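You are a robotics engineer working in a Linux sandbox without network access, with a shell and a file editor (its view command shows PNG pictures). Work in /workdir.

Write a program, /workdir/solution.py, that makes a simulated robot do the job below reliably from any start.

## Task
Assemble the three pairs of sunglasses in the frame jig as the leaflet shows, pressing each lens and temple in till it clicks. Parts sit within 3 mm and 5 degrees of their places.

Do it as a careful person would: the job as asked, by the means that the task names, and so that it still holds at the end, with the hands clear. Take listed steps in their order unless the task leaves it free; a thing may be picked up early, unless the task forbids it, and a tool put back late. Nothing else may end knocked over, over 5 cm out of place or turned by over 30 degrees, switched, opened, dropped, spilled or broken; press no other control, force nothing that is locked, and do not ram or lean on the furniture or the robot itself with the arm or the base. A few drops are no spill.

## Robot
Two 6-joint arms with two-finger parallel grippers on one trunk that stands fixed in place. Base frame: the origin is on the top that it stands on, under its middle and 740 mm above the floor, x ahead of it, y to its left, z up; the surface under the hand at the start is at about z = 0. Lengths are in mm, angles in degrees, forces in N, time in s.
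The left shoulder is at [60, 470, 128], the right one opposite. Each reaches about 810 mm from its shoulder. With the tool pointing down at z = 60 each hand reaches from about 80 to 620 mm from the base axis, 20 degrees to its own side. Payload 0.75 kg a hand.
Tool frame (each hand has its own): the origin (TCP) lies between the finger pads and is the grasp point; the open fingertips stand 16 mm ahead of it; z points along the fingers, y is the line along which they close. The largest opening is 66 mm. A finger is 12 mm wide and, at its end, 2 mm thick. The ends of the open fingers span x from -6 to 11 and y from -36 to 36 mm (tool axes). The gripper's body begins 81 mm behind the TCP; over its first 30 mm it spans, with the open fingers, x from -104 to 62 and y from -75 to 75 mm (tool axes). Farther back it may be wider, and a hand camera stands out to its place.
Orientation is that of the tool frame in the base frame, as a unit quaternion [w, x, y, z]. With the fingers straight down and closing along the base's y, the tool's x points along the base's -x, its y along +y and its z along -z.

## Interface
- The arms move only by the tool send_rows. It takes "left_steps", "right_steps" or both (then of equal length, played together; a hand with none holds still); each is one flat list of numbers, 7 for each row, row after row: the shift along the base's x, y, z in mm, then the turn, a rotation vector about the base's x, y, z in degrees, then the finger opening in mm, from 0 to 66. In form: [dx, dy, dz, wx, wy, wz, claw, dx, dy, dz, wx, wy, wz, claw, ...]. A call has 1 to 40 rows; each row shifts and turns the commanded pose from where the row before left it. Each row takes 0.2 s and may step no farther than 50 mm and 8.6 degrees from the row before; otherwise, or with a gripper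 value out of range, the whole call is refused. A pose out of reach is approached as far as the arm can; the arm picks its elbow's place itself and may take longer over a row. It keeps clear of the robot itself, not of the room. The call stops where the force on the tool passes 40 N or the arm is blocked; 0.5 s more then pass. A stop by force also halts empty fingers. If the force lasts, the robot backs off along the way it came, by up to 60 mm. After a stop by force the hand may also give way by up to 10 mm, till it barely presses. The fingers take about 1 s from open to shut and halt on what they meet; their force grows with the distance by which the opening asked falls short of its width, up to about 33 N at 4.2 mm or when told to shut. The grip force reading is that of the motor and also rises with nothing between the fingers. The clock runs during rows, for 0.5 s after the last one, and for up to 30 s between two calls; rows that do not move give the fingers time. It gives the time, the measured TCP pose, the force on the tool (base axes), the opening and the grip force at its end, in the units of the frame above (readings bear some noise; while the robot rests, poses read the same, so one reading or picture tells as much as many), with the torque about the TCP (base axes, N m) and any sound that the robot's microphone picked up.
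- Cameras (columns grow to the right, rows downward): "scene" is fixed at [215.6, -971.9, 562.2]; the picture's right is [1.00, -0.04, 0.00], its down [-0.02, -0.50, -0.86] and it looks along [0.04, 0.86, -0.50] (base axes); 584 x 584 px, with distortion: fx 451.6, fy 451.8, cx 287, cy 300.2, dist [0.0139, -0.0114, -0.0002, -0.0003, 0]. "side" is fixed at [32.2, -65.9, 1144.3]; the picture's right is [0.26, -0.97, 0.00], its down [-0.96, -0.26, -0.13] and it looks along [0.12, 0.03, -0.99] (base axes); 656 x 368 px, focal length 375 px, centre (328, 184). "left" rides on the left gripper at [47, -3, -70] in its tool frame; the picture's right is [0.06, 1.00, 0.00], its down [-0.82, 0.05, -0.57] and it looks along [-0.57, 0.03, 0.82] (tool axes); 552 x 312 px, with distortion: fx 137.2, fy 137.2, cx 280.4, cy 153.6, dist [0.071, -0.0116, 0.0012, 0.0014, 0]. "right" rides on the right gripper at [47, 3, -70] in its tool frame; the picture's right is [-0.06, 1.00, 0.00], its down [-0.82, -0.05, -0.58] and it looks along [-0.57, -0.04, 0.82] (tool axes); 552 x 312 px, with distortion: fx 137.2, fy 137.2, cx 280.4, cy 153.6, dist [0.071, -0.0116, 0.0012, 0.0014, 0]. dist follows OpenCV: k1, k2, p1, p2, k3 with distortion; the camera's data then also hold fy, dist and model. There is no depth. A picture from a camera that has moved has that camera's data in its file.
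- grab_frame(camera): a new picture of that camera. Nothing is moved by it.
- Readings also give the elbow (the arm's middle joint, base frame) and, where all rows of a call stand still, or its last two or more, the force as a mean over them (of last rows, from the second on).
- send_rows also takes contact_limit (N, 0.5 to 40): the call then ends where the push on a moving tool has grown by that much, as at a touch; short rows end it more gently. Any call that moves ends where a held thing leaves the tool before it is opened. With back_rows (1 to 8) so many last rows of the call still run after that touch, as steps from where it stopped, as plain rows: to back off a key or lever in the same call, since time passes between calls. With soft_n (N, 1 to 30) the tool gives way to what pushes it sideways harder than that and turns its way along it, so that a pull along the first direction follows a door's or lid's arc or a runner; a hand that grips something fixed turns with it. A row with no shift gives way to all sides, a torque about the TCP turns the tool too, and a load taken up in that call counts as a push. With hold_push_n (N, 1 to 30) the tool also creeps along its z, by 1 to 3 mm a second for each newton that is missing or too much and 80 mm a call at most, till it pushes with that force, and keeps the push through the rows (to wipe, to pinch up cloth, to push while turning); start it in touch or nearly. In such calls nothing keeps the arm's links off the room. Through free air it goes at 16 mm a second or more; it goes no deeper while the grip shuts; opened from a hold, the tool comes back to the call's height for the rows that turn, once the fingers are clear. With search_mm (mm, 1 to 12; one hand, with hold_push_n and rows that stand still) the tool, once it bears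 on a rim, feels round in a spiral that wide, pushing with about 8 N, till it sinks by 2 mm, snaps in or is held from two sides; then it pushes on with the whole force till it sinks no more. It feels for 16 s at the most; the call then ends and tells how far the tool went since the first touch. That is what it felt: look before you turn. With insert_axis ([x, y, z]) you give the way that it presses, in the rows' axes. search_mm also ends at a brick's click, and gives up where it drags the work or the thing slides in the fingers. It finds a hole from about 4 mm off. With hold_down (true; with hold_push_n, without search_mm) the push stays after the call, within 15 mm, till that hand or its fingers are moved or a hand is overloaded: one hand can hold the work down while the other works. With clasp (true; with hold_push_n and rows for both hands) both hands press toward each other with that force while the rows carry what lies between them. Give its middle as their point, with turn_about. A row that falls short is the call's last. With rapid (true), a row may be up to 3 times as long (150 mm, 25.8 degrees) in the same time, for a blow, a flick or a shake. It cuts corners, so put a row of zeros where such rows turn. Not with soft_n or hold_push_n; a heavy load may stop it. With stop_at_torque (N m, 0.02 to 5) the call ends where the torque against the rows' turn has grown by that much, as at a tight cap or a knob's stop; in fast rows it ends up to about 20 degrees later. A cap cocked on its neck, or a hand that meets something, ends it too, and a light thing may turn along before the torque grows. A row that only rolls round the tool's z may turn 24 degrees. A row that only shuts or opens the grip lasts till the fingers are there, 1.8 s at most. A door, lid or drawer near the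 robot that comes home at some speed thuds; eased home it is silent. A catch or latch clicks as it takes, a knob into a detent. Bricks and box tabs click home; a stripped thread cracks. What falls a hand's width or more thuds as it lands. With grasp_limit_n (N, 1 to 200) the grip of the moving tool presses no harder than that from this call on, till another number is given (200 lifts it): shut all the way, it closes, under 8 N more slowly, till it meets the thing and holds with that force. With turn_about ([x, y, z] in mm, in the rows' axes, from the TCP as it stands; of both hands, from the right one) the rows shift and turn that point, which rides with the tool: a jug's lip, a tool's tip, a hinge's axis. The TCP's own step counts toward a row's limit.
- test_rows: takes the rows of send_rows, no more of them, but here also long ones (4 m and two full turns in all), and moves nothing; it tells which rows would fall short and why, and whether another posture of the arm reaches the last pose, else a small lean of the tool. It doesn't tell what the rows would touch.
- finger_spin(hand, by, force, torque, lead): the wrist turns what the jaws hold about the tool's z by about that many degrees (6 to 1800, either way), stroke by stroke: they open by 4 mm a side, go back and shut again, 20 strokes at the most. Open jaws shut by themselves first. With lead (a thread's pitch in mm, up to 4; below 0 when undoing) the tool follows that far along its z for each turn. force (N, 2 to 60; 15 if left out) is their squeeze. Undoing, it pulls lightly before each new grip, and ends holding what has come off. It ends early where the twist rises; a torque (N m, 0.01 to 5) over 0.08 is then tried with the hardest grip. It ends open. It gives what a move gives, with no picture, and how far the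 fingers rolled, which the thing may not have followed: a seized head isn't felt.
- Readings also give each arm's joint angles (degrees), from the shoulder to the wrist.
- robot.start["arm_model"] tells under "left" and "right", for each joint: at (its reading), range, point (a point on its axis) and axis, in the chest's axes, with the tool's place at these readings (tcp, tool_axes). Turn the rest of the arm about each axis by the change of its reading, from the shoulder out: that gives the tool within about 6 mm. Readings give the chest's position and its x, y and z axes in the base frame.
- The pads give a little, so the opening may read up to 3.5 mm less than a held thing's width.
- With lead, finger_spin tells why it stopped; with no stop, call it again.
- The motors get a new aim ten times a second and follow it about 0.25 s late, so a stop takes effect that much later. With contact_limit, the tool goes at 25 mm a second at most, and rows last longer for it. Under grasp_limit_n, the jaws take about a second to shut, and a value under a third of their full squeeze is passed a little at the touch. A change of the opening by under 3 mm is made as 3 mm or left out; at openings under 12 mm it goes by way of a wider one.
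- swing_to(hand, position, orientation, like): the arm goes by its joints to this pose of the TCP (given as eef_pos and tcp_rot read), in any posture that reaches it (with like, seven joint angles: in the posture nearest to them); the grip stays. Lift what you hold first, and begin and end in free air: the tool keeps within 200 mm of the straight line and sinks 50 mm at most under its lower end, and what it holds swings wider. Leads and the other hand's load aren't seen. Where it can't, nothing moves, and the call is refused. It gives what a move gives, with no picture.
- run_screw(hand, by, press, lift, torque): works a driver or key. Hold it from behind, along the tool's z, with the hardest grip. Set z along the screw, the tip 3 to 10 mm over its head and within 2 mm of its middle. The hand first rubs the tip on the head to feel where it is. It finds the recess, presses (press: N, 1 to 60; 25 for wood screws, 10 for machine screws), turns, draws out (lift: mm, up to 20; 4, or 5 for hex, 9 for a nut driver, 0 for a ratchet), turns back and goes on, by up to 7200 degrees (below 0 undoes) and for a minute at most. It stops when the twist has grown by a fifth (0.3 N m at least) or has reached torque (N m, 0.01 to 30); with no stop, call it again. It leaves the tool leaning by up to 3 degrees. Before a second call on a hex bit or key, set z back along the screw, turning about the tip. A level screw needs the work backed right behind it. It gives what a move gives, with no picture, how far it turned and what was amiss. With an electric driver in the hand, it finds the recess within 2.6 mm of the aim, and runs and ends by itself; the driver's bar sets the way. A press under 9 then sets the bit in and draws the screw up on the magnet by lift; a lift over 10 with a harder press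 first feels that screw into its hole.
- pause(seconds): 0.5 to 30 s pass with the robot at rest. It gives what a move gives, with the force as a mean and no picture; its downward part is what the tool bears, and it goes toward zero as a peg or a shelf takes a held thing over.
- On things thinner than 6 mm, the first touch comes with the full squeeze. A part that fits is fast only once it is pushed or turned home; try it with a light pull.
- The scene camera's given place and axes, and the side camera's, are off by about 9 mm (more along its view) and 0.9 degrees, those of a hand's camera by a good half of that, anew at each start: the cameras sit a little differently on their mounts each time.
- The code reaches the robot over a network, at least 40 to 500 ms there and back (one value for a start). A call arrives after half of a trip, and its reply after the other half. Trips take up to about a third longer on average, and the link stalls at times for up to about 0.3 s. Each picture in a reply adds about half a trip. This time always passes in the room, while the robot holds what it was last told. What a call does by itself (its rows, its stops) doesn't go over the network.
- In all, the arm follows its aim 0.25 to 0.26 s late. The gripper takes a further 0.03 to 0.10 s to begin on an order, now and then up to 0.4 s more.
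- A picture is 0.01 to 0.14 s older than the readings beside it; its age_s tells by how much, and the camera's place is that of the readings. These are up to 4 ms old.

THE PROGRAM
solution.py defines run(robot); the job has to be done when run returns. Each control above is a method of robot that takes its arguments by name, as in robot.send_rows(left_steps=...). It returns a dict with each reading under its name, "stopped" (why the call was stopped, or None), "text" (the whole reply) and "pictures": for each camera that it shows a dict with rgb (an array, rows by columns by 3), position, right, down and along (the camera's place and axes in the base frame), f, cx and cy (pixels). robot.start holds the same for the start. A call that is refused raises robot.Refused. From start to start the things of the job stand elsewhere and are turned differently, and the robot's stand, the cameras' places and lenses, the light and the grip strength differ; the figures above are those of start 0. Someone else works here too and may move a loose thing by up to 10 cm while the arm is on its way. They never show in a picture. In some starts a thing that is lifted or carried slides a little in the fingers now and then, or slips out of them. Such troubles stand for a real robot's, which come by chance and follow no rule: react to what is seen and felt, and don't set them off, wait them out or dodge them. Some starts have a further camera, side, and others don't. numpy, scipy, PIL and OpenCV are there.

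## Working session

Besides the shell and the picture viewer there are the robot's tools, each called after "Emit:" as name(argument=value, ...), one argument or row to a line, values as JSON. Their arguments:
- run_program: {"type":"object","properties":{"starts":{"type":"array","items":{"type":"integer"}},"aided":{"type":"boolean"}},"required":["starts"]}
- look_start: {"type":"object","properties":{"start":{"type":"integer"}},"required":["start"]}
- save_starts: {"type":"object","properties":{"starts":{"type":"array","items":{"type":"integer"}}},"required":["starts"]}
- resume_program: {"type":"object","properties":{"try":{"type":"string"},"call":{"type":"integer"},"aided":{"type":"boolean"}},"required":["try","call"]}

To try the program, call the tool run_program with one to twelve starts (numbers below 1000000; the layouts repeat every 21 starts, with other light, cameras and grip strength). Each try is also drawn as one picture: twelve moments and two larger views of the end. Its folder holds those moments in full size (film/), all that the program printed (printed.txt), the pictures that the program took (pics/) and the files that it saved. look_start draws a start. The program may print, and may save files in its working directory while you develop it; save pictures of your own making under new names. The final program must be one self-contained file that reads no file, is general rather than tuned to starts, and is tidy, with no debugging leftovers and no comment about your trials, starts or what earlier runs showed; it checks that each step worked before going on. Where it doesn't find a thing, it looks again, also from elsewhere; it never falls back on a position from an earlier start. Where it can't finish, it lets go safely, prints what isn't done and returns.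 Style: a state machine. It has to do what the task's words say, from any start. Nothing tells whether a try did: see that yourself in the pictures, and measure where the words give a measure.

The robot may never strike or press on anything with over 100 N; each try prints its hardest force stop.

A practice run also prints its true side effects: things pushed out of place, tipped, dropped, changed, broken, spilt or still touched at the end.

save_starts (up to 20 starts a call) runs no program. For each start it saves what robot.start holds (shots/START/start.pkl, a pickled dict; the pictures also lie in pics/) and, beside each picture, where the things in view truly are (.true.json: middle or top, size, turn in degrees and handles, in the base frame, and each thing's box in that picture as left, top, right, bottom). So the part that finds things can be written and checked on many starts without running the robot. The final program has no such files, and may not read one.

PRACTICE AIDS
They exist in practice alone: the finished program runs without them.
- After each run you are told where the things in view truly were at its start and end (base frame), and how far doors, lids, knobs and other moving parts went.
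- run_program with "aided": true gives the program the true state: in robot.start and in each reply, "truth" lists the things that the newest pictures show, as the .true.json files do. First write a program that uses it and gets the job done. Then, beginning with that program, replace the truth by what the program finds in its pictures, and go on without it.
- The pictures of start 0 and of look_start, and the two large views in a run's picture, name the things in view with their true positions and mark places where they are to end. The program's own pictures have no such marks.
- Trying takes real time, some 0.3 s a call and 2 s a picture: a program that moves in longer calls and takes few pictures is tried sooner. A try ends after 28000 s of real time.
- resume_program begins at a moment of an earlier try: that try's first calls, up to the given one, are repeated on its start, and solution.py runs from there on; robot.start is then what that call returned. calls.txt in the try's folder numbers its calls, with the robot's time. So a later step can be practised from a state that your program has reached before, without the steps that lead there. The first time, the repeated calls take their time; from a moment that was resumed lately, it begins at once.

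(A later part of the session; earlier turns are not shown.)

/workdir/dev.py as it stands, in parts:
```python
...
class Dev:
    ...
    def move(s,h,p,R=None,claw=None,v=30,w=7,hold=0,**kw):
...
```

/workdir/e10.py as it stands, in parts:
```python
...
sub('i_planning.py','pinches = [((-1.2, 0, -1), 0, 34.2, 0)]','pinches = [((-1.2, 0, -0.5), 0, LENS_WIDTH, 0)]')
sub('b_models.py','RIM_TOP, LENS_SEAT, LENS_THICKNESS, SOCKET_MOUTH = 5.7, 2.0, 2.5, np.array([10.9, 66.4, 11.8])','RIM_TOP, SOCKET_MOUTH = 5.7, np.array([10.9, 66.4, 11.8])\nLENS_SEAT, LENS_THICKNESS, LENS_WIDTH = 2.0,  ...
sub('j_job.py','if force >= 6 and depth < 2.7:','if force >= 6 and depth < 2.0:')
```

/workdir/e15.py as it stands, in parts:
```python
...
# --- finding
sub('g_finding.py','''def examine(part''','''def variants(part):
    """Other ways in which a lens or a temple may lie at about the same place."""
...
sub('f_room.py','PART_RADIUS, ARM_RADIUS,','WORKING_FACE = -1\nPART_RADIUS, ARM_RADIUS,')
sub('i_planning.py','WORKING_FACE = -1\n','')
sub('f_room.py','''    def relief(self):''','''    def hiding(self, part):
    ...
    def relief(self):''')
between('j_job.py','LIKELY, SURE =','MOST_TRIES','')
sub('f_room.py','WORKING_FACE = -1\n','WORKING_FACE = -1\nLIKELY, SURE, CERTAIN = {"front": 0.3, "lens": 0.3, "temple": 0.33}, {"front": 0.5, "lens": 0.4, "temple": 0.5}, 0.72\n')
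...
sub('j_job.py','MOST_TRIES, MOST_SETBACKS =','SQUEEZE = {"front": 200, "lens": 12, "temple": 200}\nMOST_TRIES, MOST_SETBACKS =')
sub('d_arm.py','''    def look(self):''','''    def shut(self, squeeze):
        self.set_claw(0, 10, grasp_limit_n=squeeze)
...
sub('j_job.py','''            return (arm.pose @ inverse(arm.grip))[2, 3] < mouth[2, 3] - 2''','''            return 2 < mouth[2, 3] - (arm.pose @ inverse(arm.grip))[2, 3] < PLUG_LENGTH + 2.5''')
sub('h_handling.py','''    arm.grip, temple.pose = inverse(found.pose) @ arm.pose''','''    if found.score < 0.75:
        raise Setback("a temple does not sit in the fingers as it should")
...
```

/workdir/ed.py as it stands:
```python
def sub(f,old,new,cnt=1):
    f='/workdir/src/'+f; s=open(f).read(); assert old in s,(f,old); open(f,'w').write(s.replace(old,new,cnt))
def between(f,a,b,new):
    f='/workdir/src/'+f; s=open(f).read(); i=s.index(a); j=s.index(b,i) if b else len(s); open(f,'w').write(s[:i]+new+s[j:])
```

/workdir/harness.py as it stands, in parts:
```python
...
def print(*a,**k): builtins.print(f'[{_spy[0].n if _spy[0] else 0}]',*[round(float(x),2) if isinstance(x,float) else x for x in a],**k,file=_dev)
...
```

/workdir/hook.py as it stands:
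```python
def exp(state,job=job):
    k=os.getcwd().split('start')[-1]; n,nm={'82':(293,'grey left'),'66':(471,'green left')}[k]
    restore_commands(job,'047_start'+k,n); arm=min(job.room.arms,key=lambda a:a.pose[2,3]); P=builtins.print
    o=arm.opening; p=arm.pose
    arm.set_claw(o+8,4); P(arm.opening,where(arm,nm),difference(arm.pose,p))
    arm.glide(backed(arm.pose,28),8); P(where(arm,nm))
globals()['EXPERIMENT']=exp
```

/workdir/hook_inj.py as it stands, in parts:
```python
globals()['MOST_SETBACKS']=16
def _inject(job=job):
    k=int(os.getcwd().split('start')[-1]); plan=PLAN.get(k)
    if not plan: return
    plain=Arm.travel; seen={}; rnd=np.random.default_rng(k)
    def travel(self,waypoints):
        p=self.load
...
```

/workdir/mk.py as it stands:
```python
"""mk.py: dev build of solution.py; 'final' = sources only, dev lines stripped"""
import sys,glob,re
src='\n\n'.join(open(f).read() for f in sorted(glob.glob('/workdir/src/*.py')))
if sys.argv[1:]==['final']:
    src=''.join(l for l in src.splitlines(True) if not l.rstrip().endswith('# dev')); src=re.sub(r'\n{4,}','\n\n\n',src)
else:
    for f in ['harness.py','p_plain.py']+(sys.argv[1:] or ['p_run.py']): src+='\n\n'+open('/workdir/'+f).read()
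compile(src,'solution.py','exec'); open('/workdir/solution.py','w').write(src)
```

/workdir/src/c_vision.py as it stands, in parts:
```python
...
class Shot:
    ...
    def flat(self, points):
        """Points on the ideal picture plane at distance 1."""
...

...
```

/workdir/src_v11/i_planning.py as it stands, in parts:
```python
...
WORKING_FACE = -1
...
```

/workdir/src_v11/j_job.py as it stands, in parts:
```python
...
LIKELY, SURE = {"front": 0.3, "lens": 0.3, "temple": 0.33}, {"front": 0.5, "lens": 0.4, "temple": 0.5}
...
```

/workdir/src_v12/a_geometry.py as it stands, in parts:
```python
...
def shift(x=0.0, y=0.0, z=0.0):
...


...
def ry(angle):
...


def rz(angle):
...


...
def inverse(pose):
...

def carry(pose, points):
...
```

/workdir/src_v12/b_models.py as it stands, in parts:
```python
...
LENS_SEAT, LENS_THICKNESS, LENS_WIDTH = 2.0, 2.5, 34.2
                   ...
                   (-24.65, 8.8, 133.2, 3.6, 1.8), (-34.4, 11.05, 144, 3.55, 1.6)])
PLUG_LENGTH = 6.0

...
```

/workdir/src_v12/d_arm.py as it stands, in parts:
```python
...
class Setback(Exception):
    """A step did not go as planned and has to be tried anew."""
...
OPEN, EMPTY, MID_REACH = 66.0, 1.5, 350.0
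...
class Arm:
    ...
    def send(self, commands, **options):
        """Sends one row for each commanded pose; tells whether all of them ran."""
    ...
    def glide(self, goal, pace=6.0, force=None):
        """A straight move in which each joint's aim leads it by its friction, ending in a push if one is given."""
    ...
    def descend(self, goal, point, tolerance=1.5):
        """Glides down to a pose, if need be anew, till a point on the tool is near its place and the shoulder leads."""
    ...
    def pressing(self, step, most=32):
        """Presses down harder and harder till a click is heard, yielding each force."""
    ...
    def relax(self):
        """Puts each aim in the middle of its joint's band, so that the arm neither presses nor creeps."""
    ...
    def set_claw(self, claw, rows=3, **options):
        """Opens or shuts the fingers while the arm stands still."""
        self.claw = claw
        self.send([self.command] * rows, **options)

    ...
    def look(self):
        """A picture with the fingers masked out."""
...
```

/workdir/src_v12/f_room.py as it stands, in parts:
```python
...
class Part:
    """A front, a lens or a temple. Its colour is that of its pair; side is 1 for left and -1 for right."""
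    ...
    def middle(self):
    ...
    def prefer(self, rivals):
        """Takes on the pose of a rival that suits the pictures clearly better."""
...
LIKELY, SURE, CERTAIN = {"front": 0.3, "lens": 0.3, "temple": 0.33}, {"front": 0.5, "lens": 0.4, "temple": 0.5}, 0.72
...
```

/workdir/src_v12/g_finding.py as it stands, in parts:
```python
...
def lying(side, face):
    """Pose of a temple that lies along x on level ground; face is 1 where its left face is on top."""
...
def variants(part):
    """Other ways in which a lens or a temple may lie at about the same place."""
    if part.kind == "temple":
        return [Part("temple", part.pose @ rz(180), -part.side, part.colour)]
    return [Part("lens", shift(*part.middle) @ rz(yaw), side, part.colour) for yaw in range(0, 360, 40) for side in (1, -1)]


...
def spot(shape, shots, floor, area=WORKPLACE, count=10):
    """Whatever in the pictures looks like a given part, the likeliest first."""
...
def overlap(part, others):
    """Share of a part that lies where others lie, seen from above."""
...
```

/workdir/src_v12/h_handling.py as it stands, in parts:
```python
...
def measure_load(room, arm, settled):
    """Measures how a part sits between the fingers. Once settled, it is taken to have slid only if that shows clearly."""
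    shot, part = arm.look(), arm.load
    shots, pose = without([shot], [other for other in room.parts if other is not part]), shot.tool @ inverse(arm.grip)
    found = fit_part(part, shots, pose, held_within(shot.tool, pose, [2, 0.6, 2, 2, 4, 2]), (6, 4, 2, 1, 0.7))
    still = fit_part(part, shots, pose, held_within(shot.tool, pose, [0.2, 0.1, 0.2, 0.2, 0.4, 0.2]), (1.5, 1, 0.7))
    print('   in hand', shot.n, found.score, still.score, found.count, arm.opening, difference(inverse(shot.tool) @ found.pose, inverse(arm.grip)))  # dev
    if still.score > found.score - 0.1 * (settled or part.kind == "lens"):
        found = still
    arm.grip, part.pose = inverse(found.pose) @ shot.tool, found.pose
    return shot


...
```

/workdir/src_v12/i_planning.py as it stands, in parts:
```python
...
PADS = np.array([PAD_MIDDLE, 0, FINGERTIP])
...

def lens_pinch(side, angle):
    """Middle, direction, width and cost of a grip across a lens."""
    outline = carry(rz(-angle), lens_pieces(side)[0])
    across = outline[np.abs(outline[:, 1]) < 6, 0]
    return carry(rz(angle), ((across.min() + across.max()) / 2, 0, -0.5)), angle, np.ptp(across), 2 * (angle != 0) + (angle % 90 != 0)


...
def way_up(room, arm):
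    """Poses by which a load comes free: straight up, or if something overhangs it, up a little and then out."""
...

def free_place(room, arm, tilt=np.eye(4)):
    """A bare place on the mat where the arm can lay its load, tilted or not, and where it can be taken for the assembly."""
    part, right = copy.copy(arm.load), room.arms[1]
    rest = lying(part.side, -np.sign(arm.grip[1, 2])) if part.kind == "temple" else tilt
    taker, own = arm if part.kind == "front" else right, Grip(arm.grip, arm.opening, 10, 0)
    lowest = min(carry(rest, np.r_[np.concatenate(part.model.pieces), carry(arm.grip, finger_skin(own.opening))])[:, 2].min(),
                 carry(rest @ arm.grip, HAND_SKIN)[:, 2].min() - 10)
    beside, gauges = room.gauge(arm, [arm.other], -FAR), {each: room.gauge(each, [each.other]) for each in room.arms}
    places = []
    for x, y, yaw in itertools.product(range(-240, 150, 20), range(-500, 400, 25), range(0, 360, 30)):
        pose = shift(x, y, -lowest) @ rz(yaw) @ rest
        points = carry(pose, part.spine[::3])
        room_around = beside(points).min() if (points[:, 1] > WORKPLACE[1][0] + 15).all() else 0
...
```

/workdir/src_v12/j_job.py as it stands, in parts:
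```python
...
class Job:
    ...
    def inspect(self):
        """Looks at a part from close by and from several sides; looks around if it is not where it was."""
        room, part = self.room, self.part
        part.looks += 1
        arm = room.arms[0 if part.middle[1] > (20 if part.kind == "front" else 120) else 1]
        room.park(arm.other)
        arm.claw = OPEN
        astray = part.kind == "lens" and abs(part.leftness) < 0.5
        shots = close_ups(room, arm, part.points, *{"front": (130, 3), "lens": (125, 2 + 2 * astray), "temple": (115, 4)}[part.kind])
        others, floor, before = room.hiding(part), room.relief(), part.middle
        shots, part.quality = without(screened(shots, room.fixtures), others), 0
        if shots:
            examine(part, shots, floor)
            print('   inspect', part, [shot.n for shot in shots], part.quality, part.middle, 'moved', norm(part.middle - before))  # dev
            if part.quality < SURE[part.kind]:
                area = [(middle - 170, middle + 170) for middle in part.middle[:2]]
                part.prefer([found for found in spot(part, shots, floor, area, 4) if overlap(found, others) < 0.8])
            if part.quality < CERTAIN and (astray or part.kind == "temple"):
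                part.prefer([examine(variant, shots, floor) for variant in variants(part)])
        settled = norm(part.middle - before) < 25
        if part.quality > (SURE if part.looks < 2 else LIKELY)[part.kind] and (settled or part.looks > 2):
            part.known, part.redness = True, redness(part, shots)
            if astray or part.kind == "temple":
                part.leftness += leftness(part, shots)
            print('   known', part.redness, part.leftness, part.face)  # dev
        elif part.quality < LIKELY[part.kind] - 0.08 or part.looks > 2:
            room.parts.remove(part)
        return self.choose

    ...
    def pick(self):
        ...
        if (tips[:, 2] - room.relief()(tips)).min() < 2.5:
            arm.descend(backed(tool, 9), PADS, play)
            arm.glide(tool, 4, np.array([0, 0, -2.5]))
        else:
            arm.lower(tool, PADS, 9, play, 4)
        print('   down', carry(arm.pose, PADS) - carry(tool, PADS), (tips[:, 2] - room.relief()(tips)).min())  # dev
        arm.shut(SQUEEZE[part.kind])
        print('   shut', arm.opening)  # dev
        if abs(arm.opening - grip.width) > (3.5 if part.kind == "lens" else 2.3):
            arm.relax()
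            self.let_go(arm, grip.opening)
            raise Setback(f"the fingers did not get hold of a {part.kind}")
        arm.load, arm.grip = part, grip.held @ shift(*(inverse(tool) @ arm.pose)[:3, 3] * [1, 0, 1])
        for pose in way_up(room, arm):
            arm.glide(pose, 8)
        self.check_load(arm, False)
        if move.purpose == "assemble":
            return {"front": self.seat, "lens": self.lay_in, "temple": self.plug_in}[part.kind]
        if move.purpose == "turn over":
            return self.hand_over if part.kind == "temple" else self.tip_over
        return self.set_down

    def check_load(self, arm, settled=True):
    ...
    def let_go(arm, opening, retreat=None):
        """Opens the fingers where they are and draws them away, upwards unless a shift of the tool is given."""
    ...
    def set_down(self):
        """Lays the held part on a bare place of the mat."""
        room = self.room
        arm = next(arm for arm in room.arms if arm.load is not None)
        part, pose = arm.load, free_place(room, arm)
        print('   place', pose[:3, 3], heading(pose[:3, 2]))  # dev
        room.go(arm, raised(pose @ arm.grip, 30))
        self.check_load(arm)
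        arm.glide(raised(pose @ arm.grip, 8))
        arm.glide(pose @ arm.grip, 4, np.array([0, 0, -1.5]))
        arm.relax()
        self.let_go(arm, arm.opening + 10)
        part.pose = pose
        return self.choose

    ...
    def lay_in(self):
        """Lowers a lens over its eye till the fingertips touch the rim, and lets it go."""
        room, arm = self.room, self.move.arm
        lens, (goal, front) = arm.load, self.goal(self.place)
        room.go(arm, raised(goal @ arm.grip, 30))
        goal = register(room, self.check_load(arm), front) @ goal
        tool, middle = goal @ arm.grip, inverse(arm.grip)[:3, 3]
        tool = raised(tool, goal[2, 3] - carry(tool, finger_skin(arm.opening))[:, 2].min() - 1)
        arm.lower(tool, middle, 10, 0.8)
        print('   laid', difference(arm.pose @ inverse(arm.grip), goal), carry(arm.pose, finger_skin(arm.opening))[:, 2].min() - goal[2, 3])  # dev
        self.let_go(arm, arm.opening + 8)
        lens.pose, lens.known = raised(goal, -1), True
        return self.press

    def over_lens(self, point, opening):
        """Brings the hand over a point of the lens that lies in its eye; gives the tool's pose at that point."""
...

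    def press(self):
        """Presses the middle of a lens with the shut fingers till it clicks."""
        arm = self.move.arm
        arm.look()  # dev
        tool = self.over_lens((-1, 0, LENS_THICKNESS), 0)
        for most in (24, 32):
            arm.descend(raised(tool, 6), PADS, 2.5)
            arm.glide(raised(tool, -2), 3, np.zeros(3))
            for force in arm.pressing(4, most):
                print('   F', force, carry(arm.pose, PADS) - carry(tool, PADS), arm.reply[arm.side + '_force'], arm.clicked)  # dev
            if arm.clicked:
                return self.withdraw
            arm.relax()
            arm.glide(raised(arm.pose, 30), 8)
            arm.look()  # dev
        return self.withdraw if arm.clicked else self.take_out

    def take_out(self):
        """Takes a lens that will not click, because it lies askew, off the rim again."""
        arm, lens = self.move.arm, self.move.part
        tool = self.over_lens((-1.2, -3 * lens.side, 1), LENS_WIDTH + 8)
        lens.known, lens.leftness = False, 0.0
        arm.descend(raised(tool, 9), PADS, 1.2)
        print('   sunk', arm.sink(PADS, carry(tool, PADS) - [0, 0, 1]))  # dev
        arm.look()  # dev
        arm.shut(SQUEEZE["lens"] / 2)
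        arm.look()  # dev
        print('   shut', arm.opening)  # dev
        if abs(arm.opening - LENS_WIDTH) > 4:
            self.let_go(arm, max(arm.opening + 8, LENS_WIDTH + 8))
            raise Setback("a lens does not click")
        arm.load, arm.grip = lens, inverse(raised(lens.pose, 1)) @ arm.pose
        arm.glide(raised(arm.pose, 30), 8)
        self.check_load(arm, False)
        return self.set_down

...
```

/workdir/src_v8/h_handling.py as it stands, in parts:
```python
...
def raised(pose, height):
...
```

View /workdir/v/a.png

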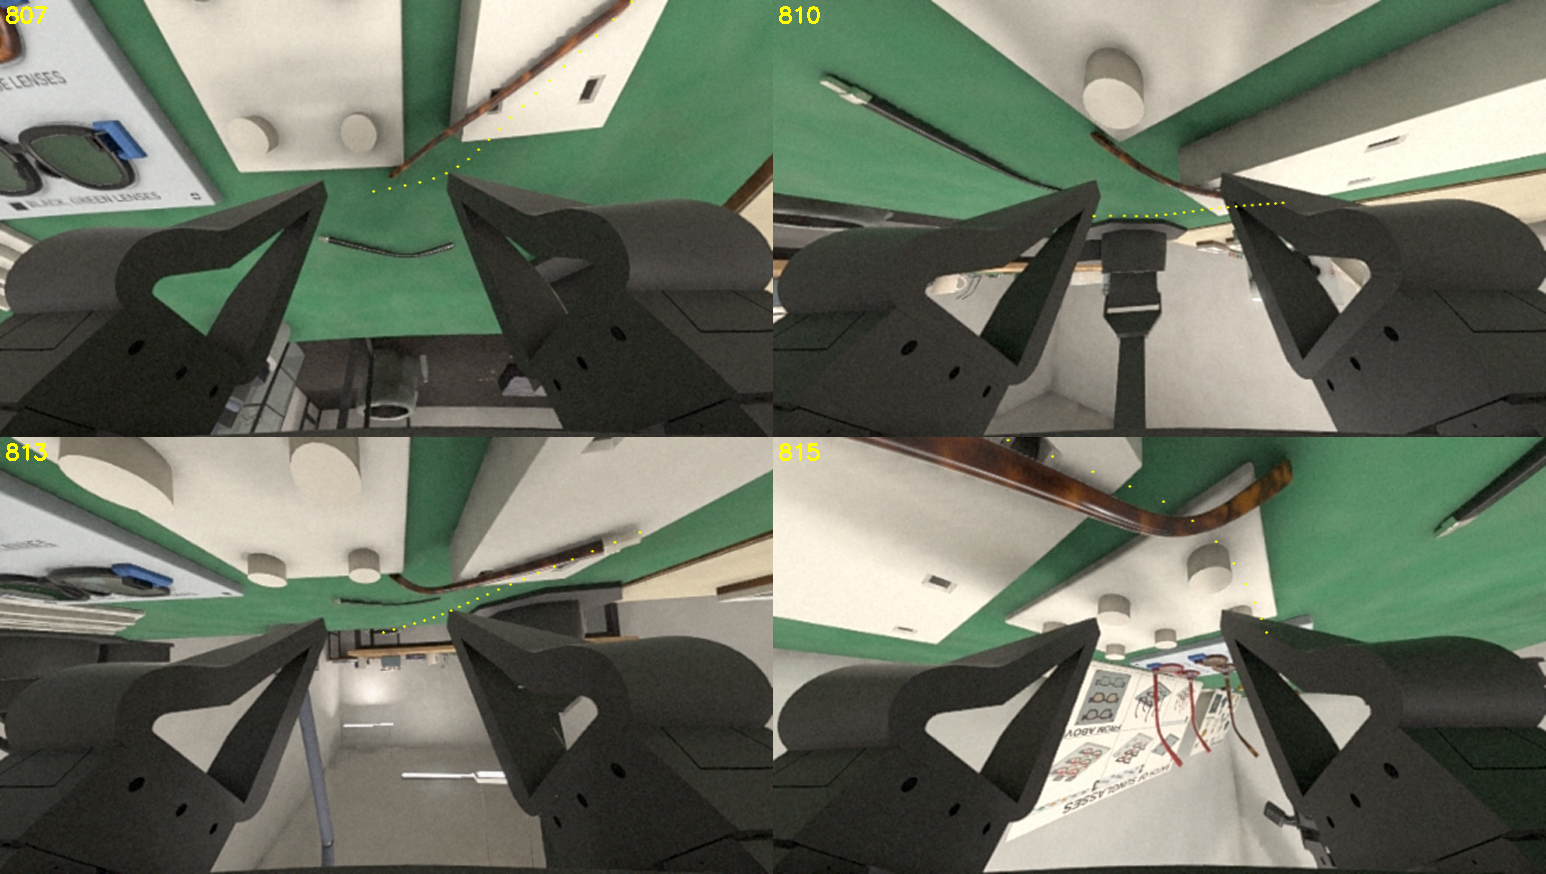

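```bash
cd /workdir && cat > e16.py <<'E'
from ed import *
# finding
sub('g_finding.py','''        return [Part("temple", part.pose @ rz(180), -part.side, part.colour)]
''','''        return [Part("temple", part.pose @ rz(roll), part.side, part.colour) for roll in range(45, 360, 45)] + [
            Part("temple", part.pose @ rz(180), -part.side, part.colour)]
''')
sub('j_job.py','''            if part.quality < SURE[part.kind]:
                area = [(middle - 170, middle + 170) for middle in part.middle[:2]]
                part.prefer([found for found in spot(part, shots, floor, area, 4) if overlap(found, others) < 0.8])
''','''            if part.quality < (CERTAIN if part.kind == "temple" else SURE[part.kind]):
                area, lost = [(middle - 170, middle + 170) for middle in part.middle[:2]], part.quality < SURE[part.kind]
                part.prefer([found for found in spot(part, shots, floor, area, 4)
                             if overlap(found, others) < 0.8 and (lost or overlap(found, [part]) > 0.3)])
''')
# edgewise temples
sub('i_planning.py','''def lens_pinch(''','''def by_faces(held):
    """The grip on a temple that stood on its edge, hook down, instead of lying flat."""
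    pads = carry(held, PADS)
    return shift(*pads) @ rz(90 * np.sign(held[1, 2])) @ shift(*-pads) @ held


def resting(part, grip):
    """The pose in which a held part is laid down; a temple held by its faces is left to topple."""
    if part.kind != "temple":
        return np.eye(4)
    if abs(grip[0, 2]) > abs(grip[1, 2]):
        return lying(part.side, WORKING_FACE) @ rz(-50) @ ry(13)
    return lying(part.side, -np.sign(grip[1, 2]))


def lens_pinch(''')
sub('i_planning.py','''def free_place(room, arm, tilt=np.eye(4)):
    """A bare place on the mat where the arm can lay its load, tilted or not, and where it can be taken for the assembly."""
    part, right = copy.copy(arm.load), room.arms[1]
    rest = lying(part.side, -np.sign(arm.grip[1, 2])) if part.kind == "temple" else tilt
''','''def free_place(room, arm, rest):
    """A bare place on the mat where the arm can lay its load in some pose, and where it can be taken for the assembly."""
    part, right = copy.copy(arm.load), room.arms[1]
''')
sub('j_job.py','''arm.load, free_place(room, arm)
''','''arm.load, free_place(room, arm, resting(arm.load, arm.grip))
''')
sub('j_job.py','''        if abs(arm.opening - grip.width) > (3.5 if part.kind == "lens" else 2.3):
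            arm.relax()
            self.let_go(arm, grip.opening)
            raise Setback(f"the fingers did not get hold of a {part.kind}")
        arm.load, arm.grip = part, grip.held @ shift(*(inverse(tool) @ arm.pose)[:3, 3] * [1, 0, 1])
        for pose in way_up(room, arm):
            arm.glide(pose, 8)
        self.check_load(arm, False)
        if move.purpose == "assemble":
''','''        edgewise = part.kind == "temple" and EMPTY < arm.opening < TEMPLE_THICKNESS
        if not edgewise and abs(arm.opening - grip.width) > (3.5 if part.kind == "lens" else 2.3):
            arm.relax()
            self.let_go(arm, max(grip.opening, arm.opening + 8))
            raise Setback(f"the fingers did not get hold of a {part.kind}")
        held = by_faces(grip.held) if edgewise else grip.held
        arm.load, arm.grip = part, held @ shift(*(inverse(tool) @ arm.pose)[:3, 3] * [1, 0, 1])
        for pose in way_up(room, arm):
            arm.glide(pose, 8)
        self.check_load(arm, False)
        if edgewise or (part.kind == "temple" and part.quality < 0.6):
            return self.set_down
        if move.purpose == "assemble":
''')
sub('h_handling.py','''    if still.score > found.score - 0.1''','''    part.quality = max(found.score, still.score)
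    if still.score > found.score - 0.1''')
sub('b_models.py','PLUG_LENGTH = 6.0','PLUG_LENGTH, TEMPLE_THICKNESS = 6.0, 3.5')
sub('d_arm.py','''        self.claw = claw
        self.send(''','''        self.claw = min(claw, OPEN)
        self.send(''')
# lens release and press
sub('j_job.py','''        self.let_go(arm, arm.opening + 8)
        lens.pose, lens.known = raised(goal, -1), True
''','''        arm.relax()
        arm.set_claw(arm.opening + 3.3, 4)
        self.let_go(arm, arm.opening + 5)
        lens.pose, lens.known = raised(goal, -1), True
''')
between('j_job.py','    def press(self):','    def take_out(','''    def press(self):
        """Presses the middle of a lens with the shut fingers till it clicks."""
        arm, lens = self.move.arm, self.move.part
        arm.look()  # dev
        tool = self.over_lens((-1, 0, LENS_THICKNESS), 0)
        for most in (24, 32):
            arm.descend(raised(tool, 6), PADS, 2.5)
            arm.glide(raised(tool, -2), 3, np.zeros(3))
            for force in arm.pressing(4, most):
                print('   F', force, carry(arm.pose, PADS) - carry(tool, PADS), arm.reply[arm.side + '_force'], arm.clicked)  # dev
                if not arm.clicked and carry(arm.pose, PADS)[2] < carry(tool, PADS)[2] - 4.5:
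                    lens.known, lens.leftness = False, 0.0
                    raise Setback("a lens has missed its eye")
            if arm.clicked:
                return self.withdraw
            arm.relax()
            arm.glide(raised(arm.pose, 30), 8)
            arm.look()  # dev
        return self.withdraw if arm.clicked else self.take_out

''')
E
python e16.py && grep -n "quality" src/*.py | grep -v "g_finding\|# dev" | cut -c1-170 | head -30; cat t69.py
```

```text
src/f_room.py:9:        self.quality, self.redness, self.leftness = 0.0, 0.0, 0.0
src/f_room.py:45:        best = max(rivals, key=lambda rival: rival.quality, default=self)
src/f_room.py:46:        if best.quality > max(self.quality + 0.05, LIKELY[self.kind]):
src/f_room.py:47:            self.pose, self.quality = best.pose, best.quality
src/f_room.py:80:        return [other for other in self.parts if other is not part and (other.known or other.quality > SURE[other.kind])
src/h_handling.py:61:    part.quality = max(found.score, still.score)
src/j_job.py:24:    merit = np.array([[side * part.leftness + part.quality for *_, side in places] for part in parts])
src/j_job.py:100:            room.parts += [part for part in found if part.quality > LIKELY[shape.kind] and overlap(part, room.parts) < 0.8][:count]
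src/j_job.py:112:        shots, part.quality = without(screened(shots, room.fixtures), others), 0
src/j_job.py:116:            if part.quality < (CERTAIN if part.kind == "temple" else SURE[part.kind]):
src/j_job.py:117:                area, lost = [(middle - 170, middle + 170) for middle in part.middle[:2]], part.quality < SURE[part.kind]
src/j_job.py:120:            if part.quality < CERTAIN and (astray or part.kind == "temple"):
src/j_job.py:123:        if part.quality > (SURE if part.looks < 2 else LIKELY)[part.kind] and (settled or part.looks > 2):
src/j_job.py:128:        elif part.quality < LIKELY[part.kind] - 0.08 or part.looks > 2:
src/j_job.py:161:            self.part = max(unknown, key=lambda part: (part.kind == "front", part.kind == "lens", part.quality))
src/j_job.py:247:        if edgewise or (part.kind == "temple" and part.quality < 0.6):
from lib import *
import re,sys
names={'red':'grey','brown':'orange','black':'green'}
def cases(pat='045_*',want='lens'):
    out=[]
    for d in sorted(glob.glob('runs/'+pat)):
        run=d.split('/')[1]; L=open(d+'/dev.txt').read().split('\n')
        for k,l in enumerate(L):
            m=re.match(r'\[(\d+)\] INJECT drop (\w+) (\w+) (-?\d)',l)
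            if not m or m.group(3)!=want: continue
            n,c,kind,sd=m.groups(); n=int(n); hand='left' if sd=='1' else 'right'
            nm={'lens':f'{names[c]} {hand}-hand lens','temple':f'{c} {hand}-hand plug-in temple','front':f'{c} sunglass front'}[kind]
            ins=[x for x in L[k:k+14] if '   inspect' in x][0]; ids=eval(re.search(r'\[[\d, ]+\]',ins[6:]).group(0))
            S=[shot_at(run,i) for i in ids]; job=snap_at(run,ids[0]); t=[t for s in S for t in s.truth if t['name']==nm]
            part=[p for p in job.room.loose if not p.known and p.kind==kind and p.colour==c][0]
            out.append(dict(run=run,n=n,shots=S,job=job,part=part,t=t[0] if t else None,nm=nm))
    return out
def jig_truth(run):
    F={}
    n=[int(re.match(r'.(\d+)',l).group(1)) for l in open(f'runs/{run}/dev.txt') if 'DONE' in l and 'front' in l][2]
    for i in [i for i in shot_ids(run) if i>n-8][:14]:
        for t in shot_at(run,i).truth:
            if 'sunglass front' in t['name'] and t['centre'][2]==18 and abs(t['yaw']+90)<8: F[t['name'].split()[0]]=np.array(t['centre'])
    return inverse(shift(*(np.mean(list(F.values()),0)*[1,1,0]))@rz(heading(F['red']-F['black'])))
if __name__=='__main__':
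    ims=[]
    for c in cases():
        arm=c['job'].room.arms[1]; P=carry(arm.mount,c['t']['centre']); s=c['shots'][0]; u=s.pixels(P[None])[0]
        im=cv2.getRectSubPix(pic(s,2.5),(300,260),tuple(map(float,u*2.5))); ims.append(label(im,f"{c['run'][9:]} {c['n']}"))
    show(ims,6)
```

```bash
cd /workdir && python t71.py '045_*' temple 2>&1 | cut -c1-150; (echo "globals()['PLAN']={k:[('temple',1+k%3),('temple',4+(k//3)%3)]+([('front',1+k%3)] if k%2 else []) for k in range(84,105)}"; cat hook_inj.py) > hook.py; python mk.py
```

```text
start38 814 red left-han looks 2 known q 0.77 err [ -7.4 -11.4  -0.4] yaw -12 face -1 true 60.0 93 6s
start40 1106 red right-ha looks 2 known q 0.52 err [-15.8  13.3  10.6] yaw 140 face 1 true -124.0 79 13s
start48 1315 brown left-h looks 2 known q 0.62 err [-13.4   2.9   2.7] yaw 57 face 1 true -56.0 91 14s
start52 857 black left-h looks 2 known q 0.52 err [-11.2   7.8   2. ] yaw 52 face 1 true -33.0 89 16s
start58 870 black right- looks 1 known q 0.91 err [-8.9 11.9  0.5] yaw -147 face -1 true 114.0 88 1s
start60 717 red left-han looks 2 known q 0.71 err [-106.9 -195.4   21.8] yaw -173 face -1 true -93.0 88 12s
```

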